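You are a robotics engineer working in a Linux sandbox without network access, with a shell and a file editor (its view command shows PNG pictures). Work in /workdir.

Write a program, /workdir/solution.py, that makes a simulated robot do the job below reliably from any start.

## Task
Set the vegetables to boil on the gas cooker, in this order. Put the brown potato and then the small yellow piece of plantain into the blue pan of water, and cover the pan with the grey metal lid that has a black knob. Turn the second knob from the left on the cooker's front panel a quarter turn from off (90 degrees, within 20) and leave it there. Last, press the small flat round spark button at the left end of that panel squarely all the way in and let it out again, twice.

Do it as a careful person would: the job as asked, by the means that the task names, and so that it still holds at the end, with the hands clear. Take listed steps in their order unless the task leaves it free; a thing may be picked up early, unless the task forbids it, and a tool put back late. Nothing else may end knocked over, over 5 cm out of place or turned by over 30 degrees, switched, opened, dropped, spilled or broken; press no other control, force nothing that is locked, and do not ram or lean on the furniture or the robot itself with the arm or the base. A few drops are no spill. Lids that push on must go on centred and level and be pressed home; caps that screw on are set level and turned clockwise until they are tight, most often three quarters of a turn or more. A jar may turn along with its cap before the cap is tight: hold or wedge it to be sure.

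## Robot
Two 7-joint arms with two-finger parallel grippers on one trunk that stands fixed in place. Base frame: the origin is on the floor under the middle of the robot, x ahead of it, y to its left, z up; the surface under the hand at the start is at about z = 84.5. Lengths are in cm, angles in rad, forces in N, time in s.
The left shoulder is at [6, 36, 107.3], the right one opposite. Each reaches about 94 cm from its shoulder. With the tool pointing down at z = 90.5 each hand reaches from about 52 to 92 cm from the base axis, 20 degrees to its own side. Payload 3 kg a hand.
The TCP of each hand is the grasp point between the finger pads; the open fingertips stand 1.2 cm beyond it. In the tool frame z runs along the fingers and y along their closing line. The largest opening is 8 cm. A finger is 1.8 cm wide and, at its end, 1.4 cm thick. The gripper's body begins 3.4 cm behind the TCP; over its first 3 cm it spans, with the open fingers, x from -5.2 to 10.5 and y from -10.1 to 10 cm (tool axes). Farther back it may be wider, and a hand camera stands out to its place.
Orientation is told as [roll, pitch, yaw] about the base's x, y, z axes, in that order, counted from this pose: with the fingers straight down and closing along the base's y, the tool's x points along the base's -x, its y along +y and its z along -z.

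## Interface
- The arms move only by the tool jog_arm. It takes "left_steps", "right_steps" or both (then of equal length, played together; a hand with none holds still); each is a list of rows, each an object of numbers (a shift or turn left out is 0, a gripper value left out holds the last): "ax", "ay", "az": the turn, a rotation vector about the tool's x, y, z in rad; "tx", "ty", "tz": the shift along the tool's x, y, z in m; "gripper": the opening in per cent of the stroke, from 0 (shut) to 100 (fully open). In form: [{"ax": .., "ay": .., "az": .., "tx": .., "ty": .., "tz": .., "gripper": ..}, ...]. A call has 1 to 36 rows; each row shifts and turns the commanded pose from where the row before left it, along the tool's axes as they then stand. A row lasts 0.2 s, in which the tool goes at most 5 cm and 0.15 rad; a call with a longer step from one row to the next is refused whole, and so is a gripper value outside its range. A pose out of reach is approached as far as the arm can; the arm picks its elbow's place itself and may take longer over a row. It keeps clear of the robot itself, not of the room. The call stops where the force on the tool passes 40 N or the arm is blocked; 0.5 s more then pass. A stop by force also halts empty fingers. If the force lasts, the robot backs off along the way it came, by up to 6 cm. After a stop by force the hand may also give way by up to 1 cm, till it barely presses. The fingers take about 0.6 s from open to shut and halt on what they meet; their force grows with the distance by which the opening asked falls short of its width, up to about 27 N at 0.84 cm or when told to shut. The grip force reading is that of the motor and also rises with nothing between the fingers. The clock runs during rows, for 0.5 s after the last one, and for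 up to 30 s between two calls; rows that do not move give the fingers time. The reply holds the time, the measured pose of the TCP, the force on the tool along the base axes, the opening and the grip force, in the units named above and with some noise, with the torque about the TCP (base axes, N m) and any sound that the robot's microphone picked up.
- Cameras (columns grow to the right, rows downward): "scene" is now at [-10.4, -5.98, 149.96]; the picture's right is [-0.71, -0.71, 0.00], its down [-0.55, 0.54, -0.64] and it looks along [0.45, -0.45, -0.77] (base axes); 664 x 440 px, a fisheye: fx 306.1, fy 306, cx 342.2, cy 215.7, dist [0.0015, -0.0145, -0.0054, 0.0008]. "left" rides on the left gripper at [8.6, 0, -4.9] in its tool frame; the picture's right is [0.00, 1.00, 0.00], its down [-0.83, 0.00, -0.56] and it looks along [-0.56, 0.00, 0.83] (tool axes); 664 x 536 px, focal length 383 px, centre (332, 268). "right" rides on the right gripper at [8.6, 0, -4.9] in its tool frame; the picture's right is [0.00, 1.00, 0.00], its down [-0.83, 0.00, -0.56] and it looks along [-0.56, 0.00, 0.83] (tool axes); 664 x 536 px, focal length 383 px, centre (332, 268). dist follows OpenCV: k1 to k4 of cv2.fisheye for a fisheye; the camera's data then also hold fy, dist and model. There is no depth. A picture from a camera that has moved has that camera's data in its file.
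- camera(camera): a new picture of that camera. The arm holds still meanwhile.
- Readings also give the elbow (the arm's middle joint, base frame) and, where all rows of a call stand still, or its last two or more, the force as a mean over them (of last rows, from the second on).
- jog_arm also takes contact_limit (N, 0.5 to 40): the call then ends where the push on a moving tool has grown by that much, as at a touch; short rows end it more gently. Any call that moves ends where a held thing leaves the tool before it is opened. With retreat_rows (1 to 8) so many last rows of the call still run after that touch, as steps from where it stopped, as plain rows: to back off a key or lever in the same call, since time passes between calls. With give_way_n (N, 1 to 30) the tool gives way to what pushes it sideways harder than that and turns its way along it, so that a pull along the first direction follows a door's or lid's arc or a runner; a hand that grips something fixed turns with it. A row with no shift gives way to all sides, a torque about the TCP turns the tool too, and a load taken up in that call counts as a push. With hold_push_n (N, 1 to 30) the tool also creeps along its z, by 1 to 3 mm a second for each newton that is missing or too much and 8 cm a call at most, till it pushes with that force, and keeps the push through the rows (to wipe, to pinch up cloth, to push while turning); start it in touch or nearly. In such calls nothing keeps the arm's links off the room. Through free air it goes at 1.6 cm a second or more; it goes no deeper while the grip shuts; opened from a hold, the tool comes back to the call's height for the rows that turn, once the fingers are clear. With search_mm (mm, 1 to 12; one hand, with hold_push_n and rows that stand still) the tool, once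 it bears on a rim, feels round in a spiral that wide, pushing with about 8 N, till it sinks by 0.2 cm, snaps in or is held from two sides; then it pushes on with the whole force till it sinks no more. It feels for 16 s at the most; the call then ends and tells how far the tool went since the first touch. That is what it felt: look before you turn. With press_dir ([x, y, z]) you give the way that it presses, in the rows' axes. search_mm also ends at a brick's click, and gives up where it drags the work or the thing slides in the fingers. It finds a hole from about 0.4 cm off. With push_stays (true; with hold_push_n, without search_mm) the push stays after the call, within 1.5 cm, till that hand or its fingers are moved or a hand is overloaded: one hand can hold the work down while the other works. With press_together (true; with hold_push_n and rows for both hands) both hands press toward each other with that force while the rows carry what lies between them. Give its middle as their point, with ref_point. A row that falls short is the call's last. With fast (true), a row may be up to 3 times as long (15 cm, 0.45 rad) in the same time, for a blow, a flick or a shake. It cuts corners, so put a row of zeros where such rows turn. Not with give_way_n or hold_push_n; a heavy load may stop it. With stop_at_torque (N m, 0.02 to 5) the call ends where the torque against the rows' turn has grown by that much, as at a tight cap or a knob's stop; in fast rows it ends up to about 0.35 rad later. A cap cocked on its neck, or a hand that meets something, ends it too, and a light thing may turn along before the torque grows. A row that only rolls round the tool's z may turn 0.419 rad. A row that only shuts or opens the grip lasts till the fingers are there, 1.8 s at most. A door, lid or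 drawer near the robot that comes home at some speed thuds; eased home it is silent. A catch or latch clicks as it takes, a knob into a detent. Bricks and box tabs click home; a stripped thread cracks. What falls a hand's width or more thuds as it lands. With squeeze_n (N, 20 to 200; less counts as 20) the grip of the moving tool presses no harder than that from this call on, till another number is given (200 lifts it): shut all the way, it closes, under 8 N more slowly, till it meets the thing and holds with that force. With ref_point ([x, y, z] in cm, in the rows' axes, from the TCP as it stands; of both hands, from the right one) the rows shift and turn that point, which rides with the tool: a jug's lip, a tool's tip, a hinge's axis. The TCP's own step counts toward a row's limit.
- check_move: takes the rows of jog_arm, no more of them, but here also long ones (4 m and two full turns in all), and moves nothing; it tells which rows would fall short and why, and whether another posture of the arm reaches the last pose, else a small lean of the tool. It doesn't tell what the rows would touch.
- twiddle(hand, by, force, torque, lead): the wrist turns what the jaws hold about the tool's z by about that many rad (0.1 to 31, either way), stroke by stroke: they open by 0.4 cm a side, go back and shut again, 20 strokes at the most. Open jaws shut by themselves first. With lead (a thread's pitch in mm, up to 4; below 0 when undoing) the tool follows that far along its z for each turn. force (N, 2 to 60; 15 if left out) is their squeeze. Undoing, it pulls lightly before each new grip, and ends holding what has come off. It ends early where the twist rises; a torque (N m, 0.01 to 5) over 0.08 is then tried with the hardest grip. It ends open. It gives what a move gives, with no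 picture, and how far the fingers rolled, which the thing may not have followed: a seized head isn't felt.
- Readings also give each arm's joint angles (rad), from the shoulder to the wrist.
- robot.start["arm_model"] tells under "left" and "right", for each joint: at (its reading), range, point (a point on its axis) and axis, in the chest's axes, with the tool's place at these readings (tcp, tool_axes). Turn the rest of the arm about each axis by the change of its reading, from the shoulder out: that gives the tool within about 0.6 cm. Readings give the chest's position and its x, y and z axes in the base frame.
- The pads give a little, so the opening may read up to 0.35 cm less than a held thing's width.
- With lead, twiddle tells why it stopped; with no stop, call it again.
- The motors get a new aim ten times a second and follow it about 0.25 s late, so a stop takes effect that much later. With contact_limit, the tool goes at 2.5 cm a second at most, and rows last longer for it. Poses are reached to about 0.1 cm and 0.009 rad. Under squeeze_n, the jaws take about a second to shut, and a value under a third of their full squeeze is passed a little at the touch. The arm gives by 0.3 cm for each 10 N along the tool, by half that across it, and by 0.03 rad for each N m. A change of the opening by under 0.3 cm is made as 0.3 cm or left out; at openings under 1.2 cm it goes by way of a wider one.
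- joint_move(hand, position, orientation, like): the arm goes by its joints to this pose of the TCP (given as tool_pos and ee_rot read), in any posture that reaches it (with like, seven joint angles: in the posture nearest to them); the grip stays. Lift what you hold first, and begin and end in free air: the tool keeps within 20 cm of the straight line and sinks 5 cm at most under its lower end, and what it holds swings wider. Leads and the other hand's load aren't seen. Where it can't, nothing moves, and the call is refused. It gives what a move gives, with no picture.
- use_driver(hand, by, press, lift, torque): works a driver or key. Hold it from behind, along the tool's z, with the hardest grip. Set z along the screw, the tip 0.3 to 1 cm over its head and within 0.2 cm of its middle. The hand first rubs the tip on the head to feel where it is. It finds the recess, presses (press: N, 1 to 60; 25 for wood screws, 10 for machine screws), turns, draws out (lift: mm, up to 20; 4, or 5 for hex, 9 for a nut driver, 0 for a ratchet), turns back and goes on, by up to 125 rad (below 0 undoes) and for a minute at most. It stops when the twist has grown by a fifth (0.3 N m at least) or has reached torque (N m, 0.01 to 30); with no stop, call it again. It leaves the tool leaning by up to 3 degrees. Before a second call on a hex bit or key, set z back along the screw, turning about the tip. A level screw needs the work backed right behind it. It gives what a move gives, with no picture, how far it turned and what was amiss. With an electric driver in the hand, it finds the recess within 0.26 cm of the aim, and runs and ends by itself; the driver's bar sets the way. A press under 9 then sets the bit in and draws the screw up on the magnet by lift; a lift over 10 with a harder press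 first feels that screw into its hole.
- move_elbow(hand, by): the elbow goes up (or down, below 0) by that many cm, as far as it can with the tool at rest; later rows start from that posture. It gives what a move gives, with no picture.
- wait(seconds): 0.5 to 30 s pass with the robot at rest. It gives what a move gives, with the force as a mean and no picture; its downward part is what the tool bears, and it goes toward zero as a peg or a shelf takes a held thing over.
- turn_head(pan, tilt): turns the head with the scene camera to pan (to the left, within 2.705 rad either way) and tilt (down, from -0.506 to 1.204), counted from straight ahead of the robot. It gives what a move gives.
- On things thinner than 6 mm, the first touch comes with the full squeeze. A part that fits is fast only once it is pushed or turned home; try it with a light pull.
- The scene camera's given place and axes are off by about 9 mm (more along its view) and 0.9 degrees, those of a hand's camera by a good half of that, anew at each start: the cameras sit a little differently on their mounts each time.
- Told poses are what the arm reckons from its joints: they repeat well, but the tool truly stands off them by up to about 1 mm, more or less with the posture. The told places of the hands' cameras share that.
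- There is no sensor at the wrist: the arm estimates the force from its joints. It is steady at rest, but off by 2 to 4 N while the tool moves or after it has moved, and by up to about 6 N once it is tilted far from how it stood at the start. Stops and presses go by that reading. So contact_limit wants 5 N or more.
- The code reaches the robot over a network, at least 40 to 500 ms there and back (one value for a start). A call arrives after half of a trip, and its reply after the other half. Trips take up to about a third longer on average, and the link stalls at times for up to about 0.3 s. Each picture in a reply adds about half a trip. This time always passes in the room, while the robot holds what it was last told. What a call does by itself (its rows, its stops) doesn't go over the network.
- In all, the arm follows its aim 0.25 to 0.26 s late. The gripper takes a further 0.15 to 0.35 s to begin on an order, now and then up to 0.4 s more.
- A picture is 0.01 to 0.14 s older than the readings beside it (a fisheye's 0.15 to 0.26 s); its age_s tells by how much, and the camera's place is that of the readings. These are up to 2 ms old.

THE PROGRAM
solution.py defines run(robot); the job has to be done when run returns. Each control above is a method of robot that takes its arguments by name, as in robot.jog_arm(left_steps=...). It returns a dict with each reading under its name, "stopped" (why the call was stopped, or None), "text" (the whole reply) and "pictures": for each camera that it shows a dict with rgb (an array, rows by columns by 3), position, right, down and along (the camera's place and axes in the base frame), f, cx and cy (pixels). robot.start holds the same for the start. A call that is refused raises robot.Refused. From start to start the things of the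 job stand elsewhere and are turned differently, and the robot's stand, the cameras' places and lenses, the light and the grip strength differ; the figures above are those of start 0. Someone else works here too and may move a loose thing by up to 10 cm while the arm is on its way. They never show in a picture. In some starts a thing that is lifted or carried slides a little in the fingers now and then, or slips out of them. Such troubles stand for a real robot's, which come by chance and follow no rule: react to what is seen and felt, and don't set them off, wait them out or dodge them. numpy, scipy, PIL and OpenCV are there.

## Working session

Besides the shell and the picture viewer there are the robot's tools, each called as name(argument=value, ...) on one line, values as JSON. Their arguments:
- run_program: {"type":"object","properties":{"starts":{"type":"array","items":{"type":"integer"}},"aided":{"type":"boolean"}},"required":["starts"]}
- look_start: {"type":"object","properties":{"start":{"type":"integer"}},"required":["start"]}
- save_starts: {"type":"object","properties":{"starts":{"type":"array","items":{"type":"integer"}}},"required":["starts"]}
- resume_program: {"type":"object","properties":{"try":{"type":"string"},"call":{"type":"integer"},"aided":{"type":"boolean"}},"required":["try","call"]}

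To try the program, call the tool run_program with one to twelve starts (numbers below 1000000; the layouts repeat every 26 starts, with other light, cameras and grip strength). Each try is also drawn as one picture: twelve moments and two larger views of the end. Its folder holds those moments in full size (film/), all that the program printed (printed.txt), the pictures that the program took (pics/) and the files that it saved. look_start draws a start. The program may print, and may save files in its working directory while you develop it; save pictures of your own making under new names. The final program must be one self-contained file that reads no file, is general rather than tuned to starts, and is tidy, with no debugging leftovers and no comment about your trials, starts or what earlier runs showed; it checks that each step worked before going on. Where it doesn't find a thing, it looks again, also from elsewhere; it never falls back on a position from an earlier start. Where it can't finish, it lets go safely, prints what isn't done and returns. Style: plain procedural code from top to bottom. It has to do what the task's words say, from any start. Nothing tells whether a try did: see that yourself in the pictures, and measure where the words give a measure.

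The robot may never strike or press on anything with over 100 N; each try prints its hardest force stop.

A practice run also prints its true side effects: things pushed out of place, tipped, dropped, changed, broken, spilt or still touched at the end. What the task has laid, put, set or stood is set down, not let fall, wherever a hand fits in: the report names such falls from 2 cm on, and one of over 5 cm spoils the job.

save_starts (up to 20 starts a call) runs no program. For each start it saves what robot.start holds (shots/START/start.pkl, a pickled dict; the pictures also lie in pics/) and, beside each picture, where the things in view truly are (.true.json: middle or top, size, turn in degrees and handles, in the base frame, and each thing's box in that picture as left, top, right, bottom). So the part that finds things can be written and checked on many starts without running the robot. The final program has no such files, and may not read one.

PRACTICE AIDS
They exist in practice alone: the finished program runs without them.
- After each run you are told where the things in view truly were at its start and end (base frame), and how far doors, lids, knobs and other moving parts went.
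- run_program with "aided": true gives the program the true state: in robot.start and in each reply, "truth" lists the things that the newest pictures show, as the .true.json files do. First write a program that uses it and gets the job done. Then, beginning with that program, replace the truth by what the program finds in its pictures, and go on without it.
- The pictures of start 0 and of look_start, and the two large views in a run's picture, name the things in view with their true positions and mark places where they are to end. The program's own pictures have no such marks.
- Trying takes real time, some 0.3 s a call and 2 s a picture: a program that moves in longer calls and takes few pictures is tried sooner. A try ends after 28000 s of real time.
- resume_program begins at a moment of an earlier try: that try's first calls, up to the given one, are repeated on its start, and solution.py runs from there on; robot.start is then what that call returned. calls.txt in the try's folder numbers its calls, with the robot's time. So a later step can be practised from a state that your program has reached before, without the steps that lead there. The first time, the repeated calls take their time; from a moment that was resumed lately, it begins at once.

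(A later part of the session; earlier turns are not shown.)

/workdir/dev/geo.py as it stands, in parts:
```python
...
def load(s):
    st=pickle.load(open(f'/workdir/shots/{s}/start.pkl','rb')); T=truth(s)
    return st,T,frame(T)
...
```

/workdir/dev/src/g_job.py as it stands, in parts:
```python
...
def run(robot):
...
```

```bash
cd /workdir/dev; cat src/c_move.py src/e_ways.py; cat src/z_debug.py; cat w1.py w2.py shots.py
```

```text
# ---------------------------------------------------------------- moving

def note(world, reply):
    world["readings"] = reply
    return reply


def joints(world, hand):
    return np.array(world["readings"][hand + "_joint angles"])


def tool_pose(world, hand):
    axes = Rotation.from_euler("xyz", world["readings"][hand + "_ee_rot"]).as_matrix() @ TOOL_DOWN
    return np.array(world["readings"][hand + "_tool_pos"]), axes


def finger_gap(world, hand):
    return world["readings"][hand + "_gripper_width"]


def shifted(pose, shift):
    return pose[0] + shift, pose[1]


def backed(pose, distance):
    return shifted(pose, -distance * pose[1][:, 2])


def jog(world, hand, poses, step=3.0, step_turn=0.12, **options):
    """Takes the tool through poses in straight lines; tells why it was stopped, or None."""
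    path = [tool_pose(world, hand)]
    path += subdivided(path + list(poses), step, step_turn)
    rows = [dict(zip(("tx", "ty", "tz", "ax", "ay", "az"),
                     np.r_[(b[0] - a[0]) @ a[1] / 100, turn_between(a[1], b[1]) @ a[1]].tolist()))
            for a, b in zip(path, path[1:])]
    for first in range(0, len(rows), 36):
        reply = note(world, world["robot"].jog_arm(**{hand + "_steps": rows[first:first + 36]}, **options))
        if reply["stopped"]:
            return reply["stopped"]
    return "fell short" if np.linalg.norm(tool_pose(world, hand)[0] - path[-1][0]) > 0.7 else None


def set_fingers(world, hand, opening, gently=False):
    rows = [{"gripper": float(np.clip(100 * opening / OPEN, 0, 100))}]
    note(world, world["robot"].jog_arm(**{hand + "_steps": rows}, squeeze_n=20 if gently else 200))
    return finger_gap(world, hand)


def travel(world, hand, goal, **fit):
    """Takes an arm to a posture by short joint moves; tells whether it arrived."""
    path = route(world, hand, goal, **fit)
    for start, end in zip([joints(world, hand), *path], path):
        for q in np.linspace(start, end, int(np.abs(end - start).max() / 0.7) + 2)[1:]:
            origins, axes = link_frames(hand, q)
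            orientation = Rotation.from_matrix(axes[0, 7] @ TOOL_DOWN).as_euler("xyz")
            try:
                reply = world["robot"].joint_move(hand=hand, position=origins[0, 7].tolist(),
                                                  orientation=orientation.tolist(), like=q.tolist())
            except world["robot"].Refused:
                return False
            if note(world, reply)["stopped"]:
                return False
    return bool(path)


def can_jog(world, hand, poses, **fit):
    """The cost of jogging through poses from where the arm stands."""
    return track_strain(world, hand, joints(world, hand)[None], [tool_pose(world, hand)] + list(poses), **fit)[0]


def park(world, hand, coming):
    """Folds an arm away from the work, the furniture and the postures that the other arm is to come to."""
    q = np.array([(swing, lean, 0, fold, 0, wrist, -0.8) for swing in np.linspace(-2.4, 1.2, 19)
                  for lean, fold, wrist in ((-0.5, 2.6, 1.3), (-0.9, 2.7, 1.4), (-0.9, 2.7, 0.8))])
    q = np.vstack([joints(world, hand), q])
    balls = arm_balls(hand, q)[0]
    gap = (arm_distance(balls, OTHER[hand], coming) - RADII).min(1)
    if hand in world["parked"] and gap[0] > min(6, gap.max() - 0.5):
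        return
    away = box_distance(to_cooker(world, balls[:, MOVING]), np.array([(-30, 50, -30, 50, 0, 130)])) - RADII[MOVING]
    cost = 0.6 * np.linalg.norm(q - q[0], axis=1) - 0.9 * np.minimum(away, 12).mean(1) + np.maximum(8 - gap, 0) ** 2
    cost += strain(clearance(world, hand, q) - 2, joint_margin(q))
    for best in np.argsort(cost)[:min(4, np.isfinite(cost).sum())]:
        if best == 0 or travel(world, hand, q[best]):
            world["parked"].add(hand)
            return


def reach(world, ways, **fit):
    """Brings a hand to the first pose of the best way, able to jog through the rest; gives that way, or None."""
    ways = [dict(way, cost=way["cost"] + (way["hand"] in world["parked"])) for way in ways]
    alone = dict(fit, ignore=(*fit.get("ignore", ()), "other arm"))
    passing = dict(fit, ignore=(), opening=OPEN if fit.get("opening") is None else fit["opening"])
    for way in ranked_ways(world, ways, **alone)[:4]:
        hand, poses = way["hand"], way["poses"]
        park(world, OTHER[hand], follow(hand, way["q"][None], poses[:1] + subdivided(poses, 4.0, 0.2))[0][:, 0])
        cost, q = best_posture(world, hand, poses, **fit)
        if np.isinf(cost):
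            continue
        world["parked"].discard(hand)
        if max(can_jog(world, hand, poses, **fit), can_jog(world, hand, poses[:1], **passing)) < cost + 1.0:
            arrived = not jog(world, hand, poses[:1], step=2.0 if world["held"] else 4.0)
        else:
            arrived = travel(world, hand, q, **passing)
        if arrived and np.isfinite(can_jog(world, hand, poses, **fit)):
            return way
        if world["held"] and not holds(world):
            break
    return None


# ---------------------------------------------------------------- ways to take and place things

# Radius and height over the thing's place of the upright cylinders that cover it.
SHAPES = {"potato": ((3.7, 2.9),), "plantain": ((1.9, 1.5),), "pan": ((7.1, 0.0),), "lid": ((8.3, -2.0), (1.6, 0.6))}
HANDLE_REACH, LID_RADIUS = 20.0, 8.3
APPROACH_GAP = {"potato": 8.0, "plantain": 6.0, "lid": 5.5}


def hand_axes(closing, pitch=0.0, roll=0.0):
    """Fingers down and closing along a heading, then leant about that line and across it."""
    return turn(UP * (closing - np.pi / 2)) @ TOOL_DOWN @ turn([0, pitch, 0]) @ turn([roll, 0, 0])


def bearing(hand, point):
    offset = point - SHOULDER * MIRROR[hand]
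    return np.arctan2(offset[1], offset[0])


def leanings(hand, point, closing, pitches):
    """Tool axes that close along a heading and lean back toward the hand's shoulder, with their pitch."""
    side = np.sign(heading(bearing(hand, point)) @ hand_axes(closing)[:, 0])
    return [(hand_axes(closing, side * pitch), pitch) for pitch in np.radians(pitches)]


def viewing_pose(eye, target, down):
    """The tool pose that has its camera at the eye, aimed at the target, with the picture's down toward `down`."""
    along = unit(target - eye)
    right = unit(np.cross(down, along))
    axes = np.stack([right, np.cross(along, right), along], 1) @ CAMERA_AXES.T
    return eye - axes @ CAMERA_PLACE, axes


def top_views(target, hands, spread=6.0):
    """Ways to see a place from three sides above it or, with no spread, just once."""
    ways = []
    for hand in hands:
        outward = bearing(hand, target)
        for height, back in itertools.product((19, 16), (0, 4, 8, 12)):
            for angle in outward + np.radians(range(0, 360, 45)):
                eye = target + height * UP - back * heading(outward)
                poses = [viewing_pose(eye + shift, target + 0.6 * shift - heading(angle), -heading(angle))
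                         for shift in spread * heading(angle + np.radians([60, -60, 180]))]
                ways.append(dict(hand=hand, poses=poses if spread else poses[:1], cost=0.5 * (back + 19 - height)))
    return ways


def panel_views(world, target, hands):
    ways = []
    for hand in hands:
        for rise in np.radians([35, 45, 55]):
            for side in np.radians([0, -20, 20]):
                eye = target + 21 * world["axes"] @ (np.sin(rise) * UP - np.cos(rise) * heading(side))
                for down in (UP, -UP):
                    ways.append(dict(hand=hand, poses=[viewing_pose(eye, target, down)], cost=3 * rise + 3 * abs(side)))
    return ways


def vegetable_grips(world, name, hands):
    thing, ways = world["things"][name], []
    for hand in hands:
        outward = bearing(hand, thing["place"])
        spare, shorts = (0.0, (0.0, 0.7, 1.3)) if name == "potato" else (0.95, (0.0,))
        if thing.get("closing") is not None:
            turns = np.radians([0, -15, 15, -30, 30, -45, 45, -65, 65, 90])
            closings = [(thing["closing"] + t + flip, abs(t)) for t in turns for flip in (0, np.pi)]
        else:
            closings = [(outward + t, 0.0) for t in np.radians(range(0, 360, 30))]
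        for closing, askew in closings:
            for axes, pitch in leanings(hand, thing["place"], closing, (0, 10, 20, 30, 38, 46, 54)):
                for short in shorts:
                    grip = backed((thing["place"], axes), spare + short)
                    lifted = shifted(grip, 6 * UP - 4 * np.sin(pitch) * heading(outward))
                    ways.append(dict(hand=hand, poses=[backed(grip, 9), grip, lifted], firm=not short and askew < 0.3,
                                     cost=7 * askew ** 2 + 4 * pitch ** 2 + 2 * pitch + 6 * short))
    return ways


def nearer_spots(world, hand, place):
    """Level shifts from a place to spots on the counter nearer to a hand's shoulder, with their costs."""
    shifts = []
    for u, v in itertools.product(range(8, 36, 3), (34, 37, 40)):
        shift = to_base(world, (u, v, place[2])) - place
        gain = -shift @ heading(bearing(hand, place))
        crowding = sum(max(10 - apart(place + shift, thing["place"]), 0) for thing in world["things"].values())
        if gain > 3:
            shifts.append((shift, crowding + 0.2 * np.linalg.norm(shift) - 0.5 * min(gain, 14)))
    return shifts


def pan_drops(world, name, hands):
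    """Ways to lower a vegetable into the pan, off its middle, till the hand is just over the rim."""
    rim, ways = world["things"]["pan"]["place"], []
    for hand in hands:
        for closing in np.radians(range(0, 360, 20)):
            for side in (-1, 1):
                spot = rim + side * (2.0 if name == "potato" else 3.0) * heading(closing + np.pi / 2)
                crowding = sum(3 * max(5.0 - apart(spot, place), 0) for place in world["in pan"].values())
                for axes, pitch in leanings(hand, spot, closing, (0, 6, 12, 18, 24)):
                    low = (spot - (3.2 * np.cos(pitch) - 2.9 * np.sin(pitch)) * UP, axes)
                    ways.append(dict(hand=hand, poses=[(spot + 6.5 * UP, axes), low], cost=14 * pitch + crowding))
    return ways


def lid_slides(world):
    """Level shifts that bring the lid out from under the pan's handle, shortest first."""
    knob, pan = world["things"]["lid"]["place"], world["things"]["pan"]
    rim = pan["place"]
    tip = rim + HANDLE_REACH * pan.get("handle", 0)
    slides = np.array([np.zeros(3)] + [length * heading(angle) for length in (2, 3.5, 5, 6.5)
                                       for angle in np.radians(range(0, 360, 15))])
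    body, handle = [(*rim[:2], *rim[:2], 7.1, 0, 200)], [(*rim[:2], *tip[:2], 1.3, 0, 200)]
    free = slab_distance(knob + slides, body + handle) > LID_RADIUS + 1.0
    away = slab_distance(knob + slides / 2, body) > min(LID_RADIUS + 1.0, slab_distance(knob, body))
    fitting = slides[free & (away | ~slides.any(1))]
    return fitting if len(fitting) and knob[2] < PAN_RIM else slides[:1]


def lid_ways(world, name):
    knob, rim, ways = world["things"][name]["place"], world["things"]["pan"]["place"], []
    for hand in HANDS:
        outward = heading(bearing(hand, knob))
        slide = min(lid_slides(world), key=lambda slide: np.linalg.norm(slide) + 1.5 * slide @ outward)
        for closing, short in itertools.product(np.radians(np.arange(0, 360, 7.5)), (0.3, 0.7)):
            for axes, pitch in leanings(hand, knob, closing, (0, 8, 14, 19, 24, 29, 35, 42)):
                grip = (knob + short * UP, axes)
                free = shifted(grip, 1.2 * UP + slide)
                high, over = ((at_height(place, PAN_RIM + 6.2 + short), axes) for place in (free[0], rim))
                poses = [backed(grip, 8), grip, shifted(grip, 1.2 * UP), free, high, over,
                         shifted(over, -3.5 * UP), backed(over, 1.0)]
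                ways.append(dict(hand=hand, poses=poses, cost=8 * pitch ** 2 + 3 * pitch + 6 * (short - 0.3)))
    return ways


def panel_axes(world, roll, pitch=0.0, swing=0.0):
    """Fingers into the panel and closing level, rolled clockwise, then leant about and across the closing line."""
    inward, left = world["axes"] @ PANEL_IN, world["axes"][:, 1]
    square = np.stack([np.cross(left, inward), left, inward], 1)
    return square @ turn([0, 0, roll]) @ turn([0, pitch, 0]) @ turn([swing, 0, 0])


def panel_leans(world):
    """Small turns that raise a hand at the panel or swing it sideways, with their angles."""
    inward, left = world["axes"] @ PANEL_IN, world["axes"][:, 1]
    return [(np.eye(3), 0.0)] + [(turn(lean * turn(inward * side) @ left), lean)
                                 for lean in np.radians([6, 10, 14, 19, 25]) for side in np.radians(range(-90, 91, 30))]


def knob_ways(world, now, by):
    inward, ways = world["axes"] @ PANEL_IN, []
    for hand in HANDS:
        for lean, angle in panel_leans(world):
            middle = to_base(world, KNOB) - (1.6 + 1.6 * angle) * inward
            for flip in (0, np.pi):
                arc = [(middle, lean @ panel_axes(world, now + flip + share * by)) for share in (0, 0.5, 1)]
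                before, after = (shifted(backed(pose, 2.4), 12 * (inward @ pose[1][:, 0]) * pose[1][:, 0])
                                 for pose in (arc[0], arc[-1]))
                ways.append(dict(hand=hand, poses=[before, *arc, after], cost=25 * angle ** 2 + 4 * angle))
    return ways


def button_ways(world):
    inward, ways = world["axes"] @ PANEL_IN, []
    for hand in HANDS:
        for roll in np.radians(range(0, 360, 20)):
            for pitch in np.radians([0, -10, 10, -20, 20, -30, 30]):
                axes = panel_axes(world, roll, pitch)
                touch = (to_base(world, BUTTON) - 1.2 * axes[:, 2], axes)
                poses = [shifted(touch, depth * inward) for depth in (-3, -0.6, 0.4)]
                ways.append(dict(hand=hand, poses=poses, cost=30 * pitch ** 2 + 6 * abs(pitch)))
    return ways




import pickle, sys, time, traceback
_plain_run = run
_DEBUG = {"shots": [], "log": None, "world": None, "skip": set()}
def _say(*a):
    if _DEBUG["log"] is None: _DEBUG["log"] = open("log.txt", "w")
    print(*a, file=_DEBUG["log"], flush=True)
def _stack():
    return ">".join(f.name for f in traceback.extract_stack() if f.filename.endswith("solution.py") and not f.name.startswith(("_", "<")) and f.name not in ("run", "call", "traced"))
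class _Spy:
    def __init__(self, robot): self._r = robot; self.start = robot.start; self.Refused = robot.Refused; self.n = 0; self.h = "left"
    def __getattr__(self, name):
        def call(**k):
            w = _DEBUG["world"]
            try: r = getattr(self._r, name)(**k)
            except self.Refused as e: _say("  REFUSED", name, _stack(), e, k.get("hand"), np.round(k.get("like", 0), 2).tolist(), [joints(w, h).round(2).tolist() for h in HANDS]); raise
            self.n += 1
            if name == "camera":
                c = k["camera"]; p = r["pictures"][c]
                state = {x: w.get(x) for x in ("origin", "axes", "mounts")}; state["things"] = {n: dict(t) for n, t in w["things"].items()}
                _DEBUG["shots"].append(dict(n=self.n, tag=_stack(), hand=c, pic={x: y for x, y in p.items() if x != "rgb"}, png=cv2.imencode(".png", p["rgb"])[1], truth=r.get("truth"), state=state,
                                            r={x: y for x, y in w["readings"].items() if x not in ("pictures", "truth", "text")}))
                _say(self.n, "pic", len(_DEBUG["shots"]) - 1, c, _stack())
            else:
                h = k.get("hand") or ("left" if "left_steps" in k else "right" if "right_steps" in k else self.h); self.h = h
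                heard = [l for l in r["text"].split("\n") if l.startswith("heard")]
                tcp = np.round(to_cooker(w, np.array(r[h + "_tool_pos"])), 1).tolist() if "origin" in w else r[h + "_tool_pos"]
                _say(self.n, "t%.0f" % r["time"], name[:5], h[0], _stack().split(">", 1)[-1], tcp, "w", r[h + "_gripper_width"], r[h + "_grip_force"], "F", r[h + "_contact_force"], *heard, "STOP " + r["stopped"][:110] if r["stopped"] else "")
            return r
        return call
def _trace(name):
    f = globals()[name]
    def traced(*a, **k):
        t = time.process_time(); out = f(*a, **k); w = _DEBUG["world"]
        def short(x):
            if isinstance(x, dict): return {n: short(v) for n, v in x.items() if n in ("hand", "cost", "total", "place", "closing", "score", "misfit", "firm", "potato", "plantain")}
            if isinstance(x, (list, tuple)): return [short(v) for v in x]
            if isinstance(x, np.ndarray) and x.shape == (3,) and x[2] > 50 and "origin" in w: return np.round(to_cooker(w, x), 2).tolist()
            if isinstance(x, np.ndarray): return np.round(x, 2).tolist()
            return round(float(x), 2) if isinstance(x, (float, np.floating)) else x
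        _say("   =", name, *[x for x in a if isinstance(x, str)], "->", short(out), "cpu %.1f" % (time.process_time() - t)); return out
    globals()[name] = traced
for _n in "reach measure glimpse sight still_there pan_rim pan_handle read_panel plantain_in_hand find_hob".split():
    if _n in globals(): _trace(_n)
_plain_survey = survey
def survey(world):
    _DEBUG["world"] = world; _plain_survey(world); _say("   = origin", world["origin"], np.degrees(np.arctan2(world["axes"][1, 0], world["axes"][0, 0])))
def run(robot):
    try: _plain_run(_Spy(robot))
    finally:
        start = {k: v for k, v in robot.start.items()}
        pickle.dump(dict(shots=_DEBUG["shots"], start=start), open("data.pkl", "wb"))
import sys, glob, os, numpy as np, shots
sys.path.insert(0,'/workdir')
import importlib.util
src="\n\n".join(open('src/'+f).read() for f in "a_kin.py b_plan.py c_move.py d1_cam.py d2_hob.py d3_things.py e_ways.py g_job.py".split())
src=src.replace("    return at_height(fit.x, PAN_RIM) if (np.abs","    LAST.update(n=(np.abs(fit.fun) < 0.2).sum(), coarse=place, fine=fit.x, vis=(slope>0.8).sum())\n    return at_height(fit.x, PAN_RIM) if (np.abs")
S={'LAST':{}}; exec(src,S)
for d in sorted(glob.glob('/workdir/runs/029_*')+glob.glob('/workdir/runs/076_*')+glob.glob('/workdir/runs/124_*')):
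    D=shots.run(os.path.basename(d)); row=[]
    for i,s in enumerate(D['shots']):
        if s['tag'].endswith('lower_into_pan>snap'):
            h=s['hand']; p=S['develop'](shots.pic(s),np.median(s['state']['mounts'][h],axis=0),s['r'][h+'_gripper_width'])
            r=S['pan_rim'](p); L=S['LAST']; pl=s['state']['things']['pan']['place']
            row.append(f"{i}: n{L['n']} v{L['vis']} c{S['apart'](L['coarse'],pl):.1f} f{S['apart'](L['fine'],pl):.2f}")
    print(os.path.basename(d),*row[:5],sep=' | ')
import sys, glob, os, numpy as np, shots
from scipy.optimize import least_squares
src="\n\n".join(open('src/'+f).read() for f in "a_kin.py b_plan.py c_move.py d1_cam.py d2_hob.py d3_things.py e_ways.py g_job.py".split())
src=src.replace("    return at_height(fit.x, PAN_RIM) if (np.abs","    LAST.update(n=(np.abs(fit.fun) < 0.2).sum(), coarse=place, fine=fit.x, edge=edge[slope>0.8])\n    return at_height(fit.x, PAN_RIM) if (np.abs")
S={'LAST':{}}; exec(src,S)
for d in sorted(glob.glob('/workdir/runs/029_*')+glob.glob('/workdir/runs/076_*')+glob.glob('/workdir/runs/124_*')):
    D=shots.run(os.path.basename(d)); row=[]; seen=set()
    for i,s in enumerate(D['shots']):
        if s['tag'].endswith('lower_into_pan>snap') or ('view_pan' in s['tag'] and s['hand'] not in seen):
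            h=s['hand']; m=np.median(s['state']['mounts'][h],axis=0); p=S['develop'](shots.pic(s),m,s['r'][h+'_gripper_width'])
            if 'view_pan' in s['tag']: seen.add(h)
            r=S['pan_rim'](p); L=S['LAST']; e=L['edge']
            if len(e)<5: continue
            f=least_squares(lambda x: np.linalg.norm(e-x[:2],axis=1)-x[2],[*L['fine'],6.9],loss='cauchy',f_scale=0.1)
            row.append(f"{i}{h[0]} h{p['position'][2]-96.1:.0f} r{f.x[2]:.2f} n{(abs(f.fun)<0.2).sum()}")
    print(os.path.basename(d),*row[:5],sep=' | ')
    if d.endswith('226'): print({h:np.round(np.array(v),3).tolist() for h,v in D['shots'][-1]['state']['mounts'].items()}, D['start']['pictures']['left']['f'])
import pickle, cv2, numpy as np
def run(name):
    d = pickle.load(open(f'/workdir/runs/{name}/data.pkl','rb'))
    return d
def pic(s):
    p = dict(s['pic']); p['rgb'] = cv2.imdecode(s['png'], 1); return p
```

```bash
cd /workdir/dev; cat src/d2_hob.py; cat src/b_plan.py; ls /workdir /workdir/runs | head -150
```

```text
# ---------------------------------------------------------------- seeing the cooker

HOB = np.array([29.85, -5.3, 87.35])          # the middle of the pan supports
KNOB, BUTTON = np.array([0.0, 0.0, 79.8]), np.array([0.4, 15.3, 79.7])
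PANEL_IN, PANEL_UP, PANEL_LEFT = np.array([(0.976, 0.0, -0.22), (0.22, 0.0, 0.976), (0.0, 1.0, 0.0)])
KNOB_STEP, KNOB_TOP, MARK_RADIUS = 8.0, 1.75, 1.21


def support_bars():
    """The black bars of the pan supports, as pairs of level points from the hob's middle."""
    bars = []
    for burner in itertools.product((-11.45, 11.45), (-11.75, 11.75)):
        for u, v in itertools.product((-1, 0, 1), repeat=2):
            rim = np.array([u * (10.8 if u * burner[0] > 0 else 11.45), v * 10.9])
            if u and v:
                bars += [(burner + rim, burner + rim * share) for share in ((0.37, 0.37), (0, 1), (1, 0))]
            elif u or v:
                bars.append((burner + rim, burner + rim * 0.21))
    return np.array(bars)


def match_hob(picture, middle, half, step, yaws):
    """The best match of the pan supports round a place, facing the robot: its score, middle and yaw."""
    grid = level_grid(at_height(middle, HOB[2]), half + 33, step)
    light = values_at(picture["tones"].mean(2), project(picture, grid))
    disc = cv2.getStructuringElement(cv2.MORPH_ELLIPSE, (int(0.8 / step) * 2 + 1,) * 2)
    ridges = np.minimum(cv2.morphologyEx(np.nan_to_num(light), cv2.MORPH_BLACKHAT, disc), 0.6) * np.isfinite(light)
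    size, matches = round(33 / step), []
    places = grid[size:-size, size:-size]
    for yaw in yaws:
        pattern = np.zeros((2 * size + 1,) * 2, np.uint8)
        bars = (support_bars() @ turn(yaw * UP)[:2, :2].T / step + size) * 16
        cv2.polylines(pattern, np.round(bars).astype(np.int32), False, 255, 1, cv2.LINE_AA, shift=4)
        pattern = gaussian_filter(pattern / np.float32(255), 0.3 / step)
        pattern -= gaussian_filter(pattern, 1.0 / step)
        scores = cv2.matchTemplate(ridges, pattern / np.maximum(pattern, 0).sum(), cv2.TM_CCORR)
        scores *= unit(places[..., :2]) @ heading(yaw)[:2] > 0.6
        matches.append((scores.max(), places.reshape(-1, 3)[scores.argmax()], yaw))
    return max(matches, key=lambda match: match[0])


def find_hob(picture):
    """How well a picture shows the hob, with the origin and the axes that it gives to the cooker's frame."""
    _, middle, yaw = match_hob(picture, picture["position"], 85, 0.4, np.radians(np.arange(-90, 90, 2)))
    score, middle, yaw = match_hob(picture, middle, 1.5, 0.1, yaw + np.radians(np.arange(-2, 2, 0.25)))
    return score, middle - turn(yaw * UP) @ HOB, turn(yaw * UP)


def red_mark(world, picture, top):
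    """The column and row of the red mark near the middle of a knob's top, or None."""
    pixels = project(picture, to_base(world, top + level_grid(0, 3.2, 0.04)[..., :2] @ [PANEL_LEFT, PANEL_UP]))
    red, green, blue = np.moveaxis(values_at(np.log(picture["rgb"] + np.float32(6)), pixels), -1, 0)
    redness = cv2.morphologyEx(np.nan_to_num(red - np.maximum(green, blue)), cv2.MORPH_TOPHAT, np.ones((13, 13)))
    redness = gaussian_filter(redness, 1.5)
    patches = label(redness > redness.max() / 2)[0]
    mark = patches == patches.flat[redness.argmax()]
    return pixels[mark].mean(0) if redness.max() > 0.2 and 60 < mark.sum() < 280 else None


def read_panel(world, picture):
    """Sets the cooker's frame right by the first and third knobs; gives the second one's angle, or None."""
    tops = KNOB - KNOB_TOP * PANEL_IN + KNOB_STEP * np.outer((1, -1, 0), PANEL_LEFT)
    marks = [red_mark(world, picture, top) for top in tops]
    if any(mark is None for mark in marks):
        return None

    def frame(x):
        return dict(origin=to_base(world, x[:3]), axes=world["axes"] @ turn(x[3] * UP))

    def misfits(x):
        pointers = np.array([PANEL_UP, PANEL_UP, np.cos(x[4]) * PANEL_UP - np.sin(x[4]) * PANEL_LEFT])
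        return np.r_[(project(picture, to_base(frame(x), tops + MARK_RADIUS * pointers)) - marks).ravel(), 4 * x[2]]

    fit = least_squares(misfits, [0, 0, 0, 0, np.pi / 3])
    if np.abs(fit.fun).max() > 4:
        return None
    world.update(frame(fit.x * [1, 1, 0, 1, 1]))
    return fit.x[4]
# ---------------------------------------------------------------- the room

COUNTER_TOP, GRATE_TOP = 88.5, 87.6

# The fitted kitchen round the cooker, as boxes: from and to in u, v and z.
FURNITURE = np.array([
    (0.5, 70, -29.5, 19.5, 0, 85.5),          # cooker
    (7, 53, -29, 18, 0, GRATE_TOP),           # pan supports
    (53, 70, -29.5, 19.5, 0, 102),            # cooker's back
    (-2, 1, -27, 10.5, 78, 82.3),             # knobs
    (-5.1, 1, -28, 18, 70.8, 73.5),           # oven handle
    (-2, 70, 26.5, 250, 0, COUNTER_TOP),      # left counter
    (46, 60, 32, 47, 0, 97),                  # soap tub
    (42, 70, 58, 250, 0, 122),                # taps
    (-2, 70, 115, 250, 0, 115),               # things beyond the sink
    (-250, 0, -250, -40, 0, COUNTER_TOP),     # right counter
    (0, 70, -250, -46, 0, COUNTER_TOP),
    (-250, 70, -250, -58, 0, 122),            # things on the right counter
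    (60, 90, -250, 250, 0, 250),              # wall
    (23, 70, -250, 250, 136, 250),            # wall cupboards
    (-14, 30, 105, 250, 136, 250),
    (-250, 70, -250, -42, 150, 250)], float)

# The space over the hob and the counter where the loose things may be.
WORKTOPS = np.array([(0, 55, -29, 52, 0, 96.5), (0, 15, 52, 64, 0, 96.5)])

# The wall cupboards' open doors, as upright slabs: both ends in u and v, half thickness, from and to in z.
DOORS = np.array([(28.4, -9.8, 8, 18.5, 2.5, 136, 250), (24, 25, -11, 39, 2.5, 136, 250),
                  (22, 66, -10, 78, 2.5, 136, 250)], float)

# The robot's platform, mast and head as boxes and the columns under its arms as slabs, in the base frame.
TRUNK = np.array([(-21, 16.2, -49, 49, 0, 73.3), (-21, -13, -4, 4, 74, 150), (-24, -2, -14, 14, 142, 170)], float)
COLUMNS = np.array([(back, y, front, y, radius, 74, top) for y in (-36, 36) for back, front, radius, top
                    in ((-1, 5, 10.6, 77.2), (-1, 7.4, 8.3, 82.8), (-1, 7.4, 7.3, 84.8), (6, 6, 7.6, 113))])


def box_distance(points, boxes):
    nearest = np.full(points.shape[:-1], np.inf)
    for box in boxes:
        x, y, z = (np.maximum(box[2 * i] - points[..., i], points[..., i] - box[2 * i + 1]) for i in range(3))
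        outside = np.sqrt(np.maximum(x, 0) ** 2 + np.maximum(y, 0) ** 2 + np.maximum(z, 0) ** 2)
        nearest = np.minimum(nearest, outside + np.minimum(np.maximum(np.maximum(x, y), z), 0))
    return nearest


def slab_distance(points, slabs):
    nearest = np.full(points.shape[:-1], np.inf)
    for u0, v0, u1, v1, radius, bottom, top in slabs:
        u, v, du, dv = points[..., 0] - u0, points[..., 1] - v0, u1 - u0, v1 - v0
        share = np.clip((u * du + v * dv) / (du * du + dv * dv + 1e-9), 0, 1)
        side = np.hypot(u - share * du, v - share * dv) - radius
        rise = np.maximum(bottom - points[..., 2], points[..., 2] - top)
        outside = np.hypot(np.maximum(side, 0), np.maximum(rise, 0))
        nearest = np.minimum(nearest, outside + np.minimum(np.maximum(side, rise), 0))
    return nearest


def arm_distance(points, hand, q):
    """How far points are from an arm in any of some postures."""
    balls = arm_balls(hand, q)[0]
    gaps = cdist(points.reshape(-1, 3), balls.reshape(-1, 3)) - np.tile(RADII, len(balls))
    return gaps.min(1).reshape(points.shape[:-1])


def loose_slabs(world, ignore):
    """The loose things where they were last seen, as upright slabs in the cooker's frame."""
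    slabs = []
    for name, thing in world["things"].items():
        if name in ignore:
            continue
        u, v, z = to_cooker(world, thing["place"])
        for radius, top in SHAPES[name]:
            slabs.append((u, v, u, v, radius, 0, z + top))
        if name == "pan" and "handle" in thing:
            tip = to_cooker(world, thing["place"] + HANDLE_REACH * thing["handle"])
            slabs.append((u, v, tip[0], tip[1], 1.2, z - 2.3, z - 0.3))
        elif name == "pan":
            slabs.append((u, v, u, v, HANDLE_REACH + 1.5, z - 2.3, z))
    return slabs


def missing(world):
    """The names of the loose things whose places aren't known."""
    known = (*world["things"], *world["in pan"], world["held"] and world["held"]["name"])
    return [name for name in SHAPES if name not in known]


def clearance(world, hand, q, opening=OPEN, load=0.0, ignore=()):
    """The room that an arm has in each posture. The hand's counts threefold, as its shape is well known.

    With no opening the fingers are left out. Load is the radius of a thing between them,
    which has to stay low over the worktops.
    """
    balls, position, axes = arm_balls(hand, q)
    extra = [(0, 0, 0, load)] if load else []
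    if opening is not None:
        extra += [(0, side * (opening / 2 + y), z, radius) for side in (-1, 1)
                  for y, z, radius in ((0.7, 0.2, 1.1), (1.3, -2.0, 1.4))]
    extra = np.array(extra).reshape(-1, 4)
    points = np.concatenate([balls[:, MOVING], position[:, None] + extra[:, :3] @ np.swapaxes(axes, 1, 2)], 1)
    radii = np.r_[RADII[MOVING], extra[:, 3]]
    weights = np.r_[np.where(LINK[MOVING] == 7, 3, 1), np.full(len(extra), 3)]
    local = to_cooker(world, points)
    boxes = np.vstack([FURNITURE, WORKTOPS]) if missing(world) else FURNITURE
    room = np.minimum(box_distance(local, boxes), slab_distance(local, loose_slabs(world, ignore)))
    fixed = np.minimum.reduce([slab_distance(local, DOORS), box_distance(points, TRUNK),
                               slab_distance(points, COLUMNS)])
    if "other arm" not in ignore:
        fixed = np.minimum(fixed, arm_distance(points, OTHER[hand], joints(world, OTHER[hand])) - 1)
    first, second = OWN_PAIRS
    own = np.linalg.norm(balls[:, first] - balls[:, second], axis=-1) - RADII[first] - RADII[second]
    least = np.minimum(np.minimum((room - radii) * weights, fixed - radii).min(1), own.min(1))
    if load:
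        u, _, z = to_cooker(world, position).T
        least = np.minimum(least, np.minimum(u + 4, 112 - z))
    return least


# ---------------------------------------------------------------- planning

def strain(room, margin):
    """The cost of passing near obstacles and joint limits; infinite where too near."""
    cost = 0.25 * np.maximum(5 - room, 0) ** 2 + 40 * np.maximum(0.35 - margin, 0) ** 2
    return np.where((room > 0.8) & (margin > 0.08), cost, np.inf)


def track_strain(world, hand, q, poses, **fit):
    """For arms that stand in the first pose in n postures: the cost of jogging through the others."""
    track, miss = follow(hand, q, poses[:1] + subdivided(poses, 2.0, 0.12))
    jump = np.abs(np.diff(track, axis=0)).max((0, 2), initial=0)
    margin = joint_margin(track).min(0)
    cost = np.full(len(q), np.inf)
    good = (miss < 0.5) & (jump < 0.45) & (margin > 0.08)
    if good.any():
        room = clearance(world, hand, track[:, good].reshape(-1, 7), **fit).reshape(len(track), -1).min(0)
        cost[good] = strain(room, margin[good]) + 10 * np.maximum(jump[good] - 0.2, 0)
    return cost


def best_posture(world, hand, poses, **fit):
    """The cost of the best posture in the first pose from which the others can be jogged, and that posture."""
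    choices = [postures(hand, pose) for pose in (poses[-1], poses[len(poses) // 2], poses[0])]
    if min(map(len, choices)) == 0:
        return np.inf, None
    for q in choices:
        cost = strain(clearance(world, hand, q, **fit), joint_margin(q))
        if np.isinf(cost).all():
            return np.inf, None
    q = q[np.isfinite(cost)]
    q = q[::len(q) // 24 + 1]
    cost = track_strain(world, hand, q, poses, **fit) + 0.4 * np.linalg.norm(q - joints(world, hand), axis=1)
    return cost.min(), q[cost.argmin()]


def ranked_ways(world, ways, **fit):
    """The workable ones of some ways, best first. A way has a hand, poses and a cost; it gains a posture."""
    found = []
    for way in sorted(ways, key=lambda way: way["cost"]):
        if found and (way["cost"] + 1.0 > found[0]["total"] or len(found) >= 20):
            break
        cost, q = best_posture(world, way["hand"], way["poses"], **fit)
        if np.isfinite(cost):
            found = sorted(found + [dict(way, total=way["cost"] + cost, q=q)], key=lambda way: way["total"])
    return found


def route(world, hand, goal, **fit):
    """Postures that lead to the goal by free straight joint moves, if any. Random trees grow from both ends."""
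    ends, random = np.array([joints(world, hand), goal]), world["random"]
    end_room = clearance(world, hand, ends, **fit)

    def free(starts, goals, wanted):
        q = np.linspace(starts, goals, int(np.abs(starts - goals).sum(-1).max() / 0.07) + 2)
        needed = np.minimum(wanted, (end_room - 0.4 + 4 * cdist(q.reshape(-1, 7), ends)).min(1))
        return (clearance(world, hand, q.reshape(-1, 7), **fit) > needed).reshape(len(q), -1).all(0)

    trees, paths = [end[None] for end in ends], [[[end]] for end in ends]
    for age in np.linspace(0, 1, 120):
        wanted, distances = min(4.0, 4.6 - 3 * age), cdist(trees[0][-20:], trees[1][-1500:])
        first, second = np.arange(-len(distances), 0), distances.argmin(1) - distances.shape[1]
        nearest = np.argsort(distances.min(1))[:2]
        for pair in nearest[free(trees[0][first[nearest]], trees[1][second[nearest]], wanted)][:1]:
            ahead, path = np.array(paths[0][first[pair]] + paths[1][second[pair]][::-1]), []
            while len(ahead) > 1:
                ahead = ahead[np.flatnonzero(np.r_[True, free(ahead[0], ahead[1:], wanted)])[1:].max(initial=1):]
                path.append(ahead[0])
            return path
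        for side, tree in enumerate(trees):
            aims = ends[0] + random.uniform(size=(20, 1)) * (goal - ends[0]) + (0.4 + age) * random.normal(size=(20, 7))
            aims[:6] = trees[1 - side][random.integers(len(trees[1 - side]), size=6)]
            parents = cdist(aims, tree).argmin(1)
            tips = np.clip(tree[parents] + 0.35 * unit(aims - tree[parents]), LOW + 0.15, HIGH - 0.15)
            grown = free(tree[parents], tips, wanted)
            trees[side] = np.vstack([tree, tips[grown]])
            paths[side] += [paths[side][parent] + [tip] for parent, tip in zip(parents[grown], tips[grown])]
    return []
/workdir:
__pycache__
dev
pics
runs
shots
solution.py
start0
view

/workdir/runs:
002_start1
004_start3
005_start6
006_start6
007_start12
007_start18
007_start6
008_start24
008_start6
008_start7
009_start24
010_start0
010_start13
010_start16
011_start16
012_start0
012_start13
012_start16
012_start19
013_start16
014_start16
015_start16
016_start0
017_start16
018_start16
019_start16
020_start0
021_start13
022_start0
022_start1
022_start11
022_start19
022_start36
022_start4
023_start19
026_start19
027_start0
027_start2
028_start0
028_start19
028_start2
028_start27
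029_start11
029_start12
029_start13
029_start16
029_start26
029_start36
029_start4
029_start9
030_start16
031_start16
032_start16
033_start16
034_start16
035_start0
036_start0
037_start16
038_start0
039_start16
040_start0
041_start16
042_start0
043_start16
044_start16
045_start16
046_start0
047_start16
048_start16
049_start104
049_start16
049_start36
049_start42
049_start52
049_start68
049_start78
049_start9
050_start36
051_start36
052_start36
053_start36
054_start36
055_start36
056_start36
057_start36
058_start36
059_start36
060_start36
061_start68
062_start36
063_start36
064_start36
065_start36
066_start36
067_start36
068_start36
069_start36
070_start36
071_start36
072_start16
073_start16
074_start16
075_start16
076_start13
076_start3
076_start5
076_start6
076_start7
076_start8
077_start3
078_start3
079_start3
080_start3
081_start3
082_start3
083_start3
084_start3
085_start3
086_start3
087_start3
088_start3
089_start3
090_start3
091_start3
092_start3
093_start3
094_start3
095_start3
096_start3
097_start3
098_start3
099_start3
100_start3
101_start3
102_start3
103_start3
104_start3
105_start3
106_start3
```

```bash
cd /workdir/dev; ls /workdir/shots | wc -l; ls /workdir/runs | tail -12; python w2.py 2>&1 | tail -30; cat r2.py; ls *.py
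```

```text
72
118_start16
119_start36
120_start16
121_start3
122_start3
123_start3
124_start221
124_start222
124_start223
124_start225
124_start226
124_start228
029_start11 | 0l h19 r6.95 n72 | 10l h11 r6.96 n49 | 22l h11 r6.95 n47
029_start12 | 0r h17 r6.94 n72 | 10r h10 r6.92 n42 | 22l h13 r6.95 n64 | 23l h20 r6.94 n72
029_start13 | 2r h16 r6.92 n72 | 10r h12 r6.90 n52 | 22r h12 r6.84 n50
029_start16 | 3l h19 r7.03 n72 | 16l h7 r7.22 n64 | 17r h18 r6.91 n72 | 28r h13 r6.81 n35
029_start26 | 2r h19 r6.92 n72 | 10r h11 r6.87 n54 | 22r h11 r6.88 n48
029_start36 | 0r h19 r6.93 n72 | 8r h12 r6.90 n56 | 21r h12 r6.91 n53
029_start4 | 1r h18 r6.92 n72 | 9l h10 r6.98 n57 | 21r h10 r6.88 n44
029_start9 | 1r h19 r6.92 n72 | 15l h14 r6.99 n51 | 16l h19 r6.96 n72 | 27r h11 r6.83 n44
076_start13 | 2r h16 r6.93 n72 | 10r h12 r6.90 n52 | 22r h12 r6.84 n50
076_start3 | 0r h19 r6.95 n72 | 8l h12 r6.97 n51 | 20l h12 r6.96 n51 | 21l h19 r6.93 n72
076_start5 | 0r h18 r6.93 n72 | 9l h12 r6.82 n51 | 10l h20 r6.85 n72 | 21l h12 r6.80 n49
076_start6 | 0r h19 r6.94 n72 | 8l h12 r6.95 n53 | 20r h11 r6.88 n45
076_start7 | 0l h19 r6.96 n72 | 8l h12 r6.99 n51 | 20l h12 r6.97 n49
076_start8 | 0l h19 r6.95 n72 | 8l h12 r6.95 n46 | 20l h11 r6.97 n50
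124_start221 | 2r h20 r6.88 n72 | 10r h12 r6.85 n53 | 22r h12 r6.84 n56
124_start222 | 1r h20 r6.92 n72 | 19l h11 r6.94 n48 | 20l h18 r6.93 n72 | 31l h11 r6.91 n47
124_start223 | 0r h18 r6.93 n72 | 8l h12 r6.95 n56 | 20l h12 r6.99 n48
124_start225 | 0r h18 r6.97 n72 | 8l h12 r6.96 n56 | 9l h20 r6.94 n72 | 20r h11 r6.90 n49
124_start226 | 0r h19 r6.94 n72 | 8l h10 r7.27 n44 | 9l h18 r7.03 n72 | 17l h11 r7.23 n27 | 26l h11 r7.26 n41
{'left': [[0.228, 0.182, 0.613, -0.0, -0.002, -0.002], [0.441, 0.067, 1.506, 0.019, 0.003, 0.004], [0.234, -0.279, 1.315, 0.003, -0.0, 0.0], [0.221, 0.182, 0.659, 0.006, 0.001, -0.0], [0.407, -0.025, 1.562, 0.009, 0.002, -0.004], [0.405, -0.058, 1.582, 0.005, 0.002, -0.004], [0.221, 0.188, 0.636, 0.004, 0.001, -0.0]], 'right': [[-0.259, 0.295, -0.093, -0.013, -0.002, 0.003], [-0.357, 0.418, -0.133, 0.0, 0.005, -0.0], [-0.342, 0.404, -0.129, -0.001, 0.004, 0.0], [-0.31, 0.417, -0.139, 0.0, 0.002, 0.001]]} 382.8
124_start228 | 0r h19 r6.92 n72 | 10l h13 r6.94 n56 | 11l h20 r6.98 n72 | 22l h13 r6.94 n56
import shots, sheet, sys, cv2
name=sys.argv[1]; d=shots.run(name); idx=list(map(int,sys.argv[2].split(',')))
sheet.sheet([shots.pic(d['shots'][i])['rgb'][...,::-1].copy() for i in idx],'/workdir/view/a.png',int(sys.argv[3]) if len(sys.argv)>3 else 3,int(sys.argv[4]) if len(sys.argv)>4 else 480,[f"{i} {d['shots'][i]['tag'][-30:]}" for i in idx])
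ba.py
data.py
e1.py
e2.py
e3.py
ed.py
fake.py
gap.py
geo.py
lib.py
map1.py
map2.py
map3.py
r1.py
r2.py
r3.py
sheet.py
shots.py
strip.py
t1.py
t10.py
t11.py
t12.py
t13.py
t13b.py
t14.py
t15.py
t16.py
t17.py
t18.py
t19.py
t2.py
t20.py
t21.py
t22.py
t23.py
t24.py
t25.py
t26.py
t3.py
t4.py
t5.py
t6.py
t7.py
t8.py
t9.py
tab.py
v1.py
v10.py
v11.py
v12.py
v13.py
v14.py
v2.py
v3.py
v4.py
v5.py
v6.py
v7.py
v8.py
v9.py
w1.py
w2.py
```

```bash
cd /workdir/dev; cat > w3.py <<'E'
import sys, glob, os, numpy as np, shots, cv2
src="\n\n".join(open('src/'+f).read() for f in "a_kin.py b_plan.py c_move.py d1_cam.py d2_hob.py d3_things.py e_ways.py g_job.py".split())
S={}; exec(src,S)
D=shots.run('124_start226')
pics=[D['start']['pictures']['left']]+[shots.pic(s) for s in D['shots'] if s['hand']=='left' and s['r']['left_gripper_width']>7.95]
ms=D['shots'][-1]['state']['mounts']['left']
out=[]
for p in pics[:2]:
    im=cv2.resize(p['rgb'][...,::-1].copy(),None,fx=2,fy=2,interpolation=cv2.INTER_CUBIC)
    E=S['FINGER_EDGES']
    pts=np.array([np.linspace(*e*[1,s,1],12) for s in (-1,1) for e in E]).reshape(-1,3)
    for m,c in ((ms[0],(0,0,255)),(ms[4],(0,255,0))):
        v=S['remounted'](p,S['CAMERA_PLACE'],S['CAMERA_AXES'],np.array(m))
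        for q in S['project'](v,pts): cv2.circle(im,tuple(np.round(q*2+0.5).astype(int).tolist()),2,c,-1)
    out.append(im[700:])
cv2.imwrite('/workdir/view/a.png',np.vstack(out))
E
python w3.py
```

```text
(no output)
```

View /workdir/view/a.png

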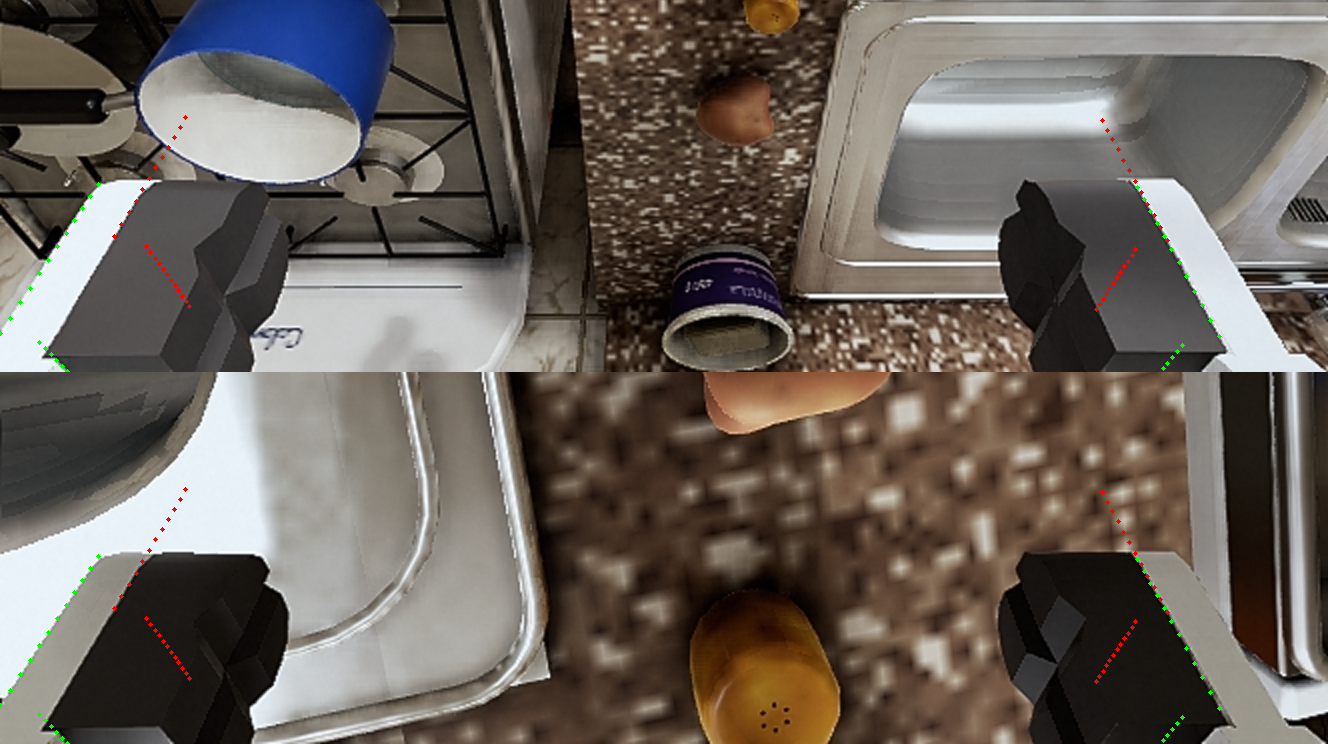

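```bash
cd /workdir/dev; cat > w4.py <<'E'
import sys, glob, os, numpy as np, shots, cv2, pickle
src="\n\n".join(open('src/'+f).read() for f in "a_kin.py b_plan.py c_move.py d1_cam.py d2_hob.py d3_things.py e_ways.py g_job.py".split())
S={}; exec(src,S)
out=[]
for n in (0,3,7):
    p=pickle.load(open(f'/workdir/shots/{n}/start.pkl','rb'))['pictures']['left']
    m=S['camera_mount'](p); print(n,m.round(3))
    im=cv2.resize(p['rgb'][...,::-1].copy(),None,fx=2,fy=2,interpolation=cv2.INTER_CUBIC)
    im=(255*(im/255.)**0.6).astype(np.uint8)
    E=S['FINGER_EDGES']
    pts=np.array([np.linspace(*e*[1,s,1],12) for s in (-1,1) for e in E]).reshape(-1,3)
    v=S['remounted'](p,S['CAMERA_PLACE'],S['CAMERA_AXES'],np.array(m))
    for q in S['project'](v,pts): cv2.circle(im,tuple(np.round(q*2+0.5).astype(int).tolist()),2,(0,255,0),-1)
    out.append(im[730:])
cv2.imwrite('/workdir/view/a.png',np.vstack(out))
E
python w4.py; cat ba.py | head -60; ls /workdir/shots | tr '\n' ' '
```

```text
0 [ 0.757  0.237 -0.513  0.012 -0.011  0.012]
3 [-0.149  0.107 -0.23  -0.015 -0.009  0.001]
7 [ 0.02   0.16  -0.045  0.002 -0.009  0.019]
from geo import *
from scipy.optimize import least_squares
exec(open('parts/kin.py').read())
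np.set_printoptions(precision=3,suppress=True,linewidth=200)
def corrected(p,x):
    A=np.stack([p['right'],p['down'],p['along']],1); U,_,V=np.linalg.svd(A); A=U@V; B=A@turn(x[3:6]*0.01); q=dict(p)
    q['position']=p['position']+A@x[:3]; q['right'],q['down'],q['along']=B.T
    if len(x)>6: q['f']=p['f']*(1+x[6]*0.01); q['cx']=p['cx']+x[7]; q['cy']=p['cy']+x[8]
    return q
def matches(pics):
    sift=cv2.SIFT_create(3000,contrastThreshold=0.02); K=[]
    for p in pics:
        m=np.full((536,664),255,np.uint8); m[350:,:230]=0; m[350:,434:]=0
        K.append(sift.detectAndCompute(cv2.cvtColor(p['rgb'],cv2.COLOR_RGB2GRAY),m))
    M=[]
    for i in range(len(pics)):
        for j in range(i):
            if np.linalg.norm(pics[i]['position']-pics[j]['position'])<2: continue
            mm=[a for a,b in cv2.BFMatcher().knnMatch(K[i][1],K[j][1],k=2) if a.distance<0.7*b.distance]
            if len(mm)<12: continue
            a=np.array([K[i][0][m.queryIdx].pt for m in mm])+0.25;b=np.array([K[j][0][m.trainIdx].pt for m in mm])+0.25
            e=epi(pics[i],pics[j],a,b); k=abs(e)<25
            if k.sum()>=10: M.append((i,j,a[k],b[k]))
    return M
def epi(p,q,a,b):
    r,s=ray(p,a),ray(q,b); t=unit(q['position']-p['position']); n1=np.cross(t,r); n2=np.cross(t,s)
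    return dot(n1,s)/np.sqrt(dot(n1,n1)+dot(n2,n2))*383
def solve(pics,M,n=6):
    f=lambda x: np.concatenate([epi(corrected(pics[i],x),corrected(pics[j],x),a,b) for i,j,a,b in M]+[x*0.3])
    x=np.zeros(n)
    for sc in (5,1,0.4): r=least_squares(f,x,loss='cauchy',f_scale=sc); x=r.x
    sd=np.sqrt(np.diag(np.linalg.inv(r.jac.T@r.jac)))*0.3
    print('x',x,'sd',sd,'med',np.median(abs(r.fun)).round(3),len(r.fun),len(M)); return x
if __name__=='__main__':
    d=pickle.load(open('/workdir/runs/006_start6/data.pkl','rb')); out={}
    for h in HANDS:
        pics=[s['pic'] for s in d['shots'] if s['hand']==h and s['tag']!='hand']
        M=matches(pics); out[h]=solve(pics,M); solve(pics,M,9)
    pickle.dump(out,open('cal6.pkl','wb'))
0 1 10 104 105 11 114 12 123 13 130 131 14 140 149 15 157 16 17 18 183 19 2 20 21 22 23 24 25 26 27 28 29 3 30 31 32 33 34 35 36 37 38 39 4 40 41 42 43 44 45 46 47 48 49 5 50 51 52 53 6 62 65 68 7 71 78 79 8 88 9 97 
```

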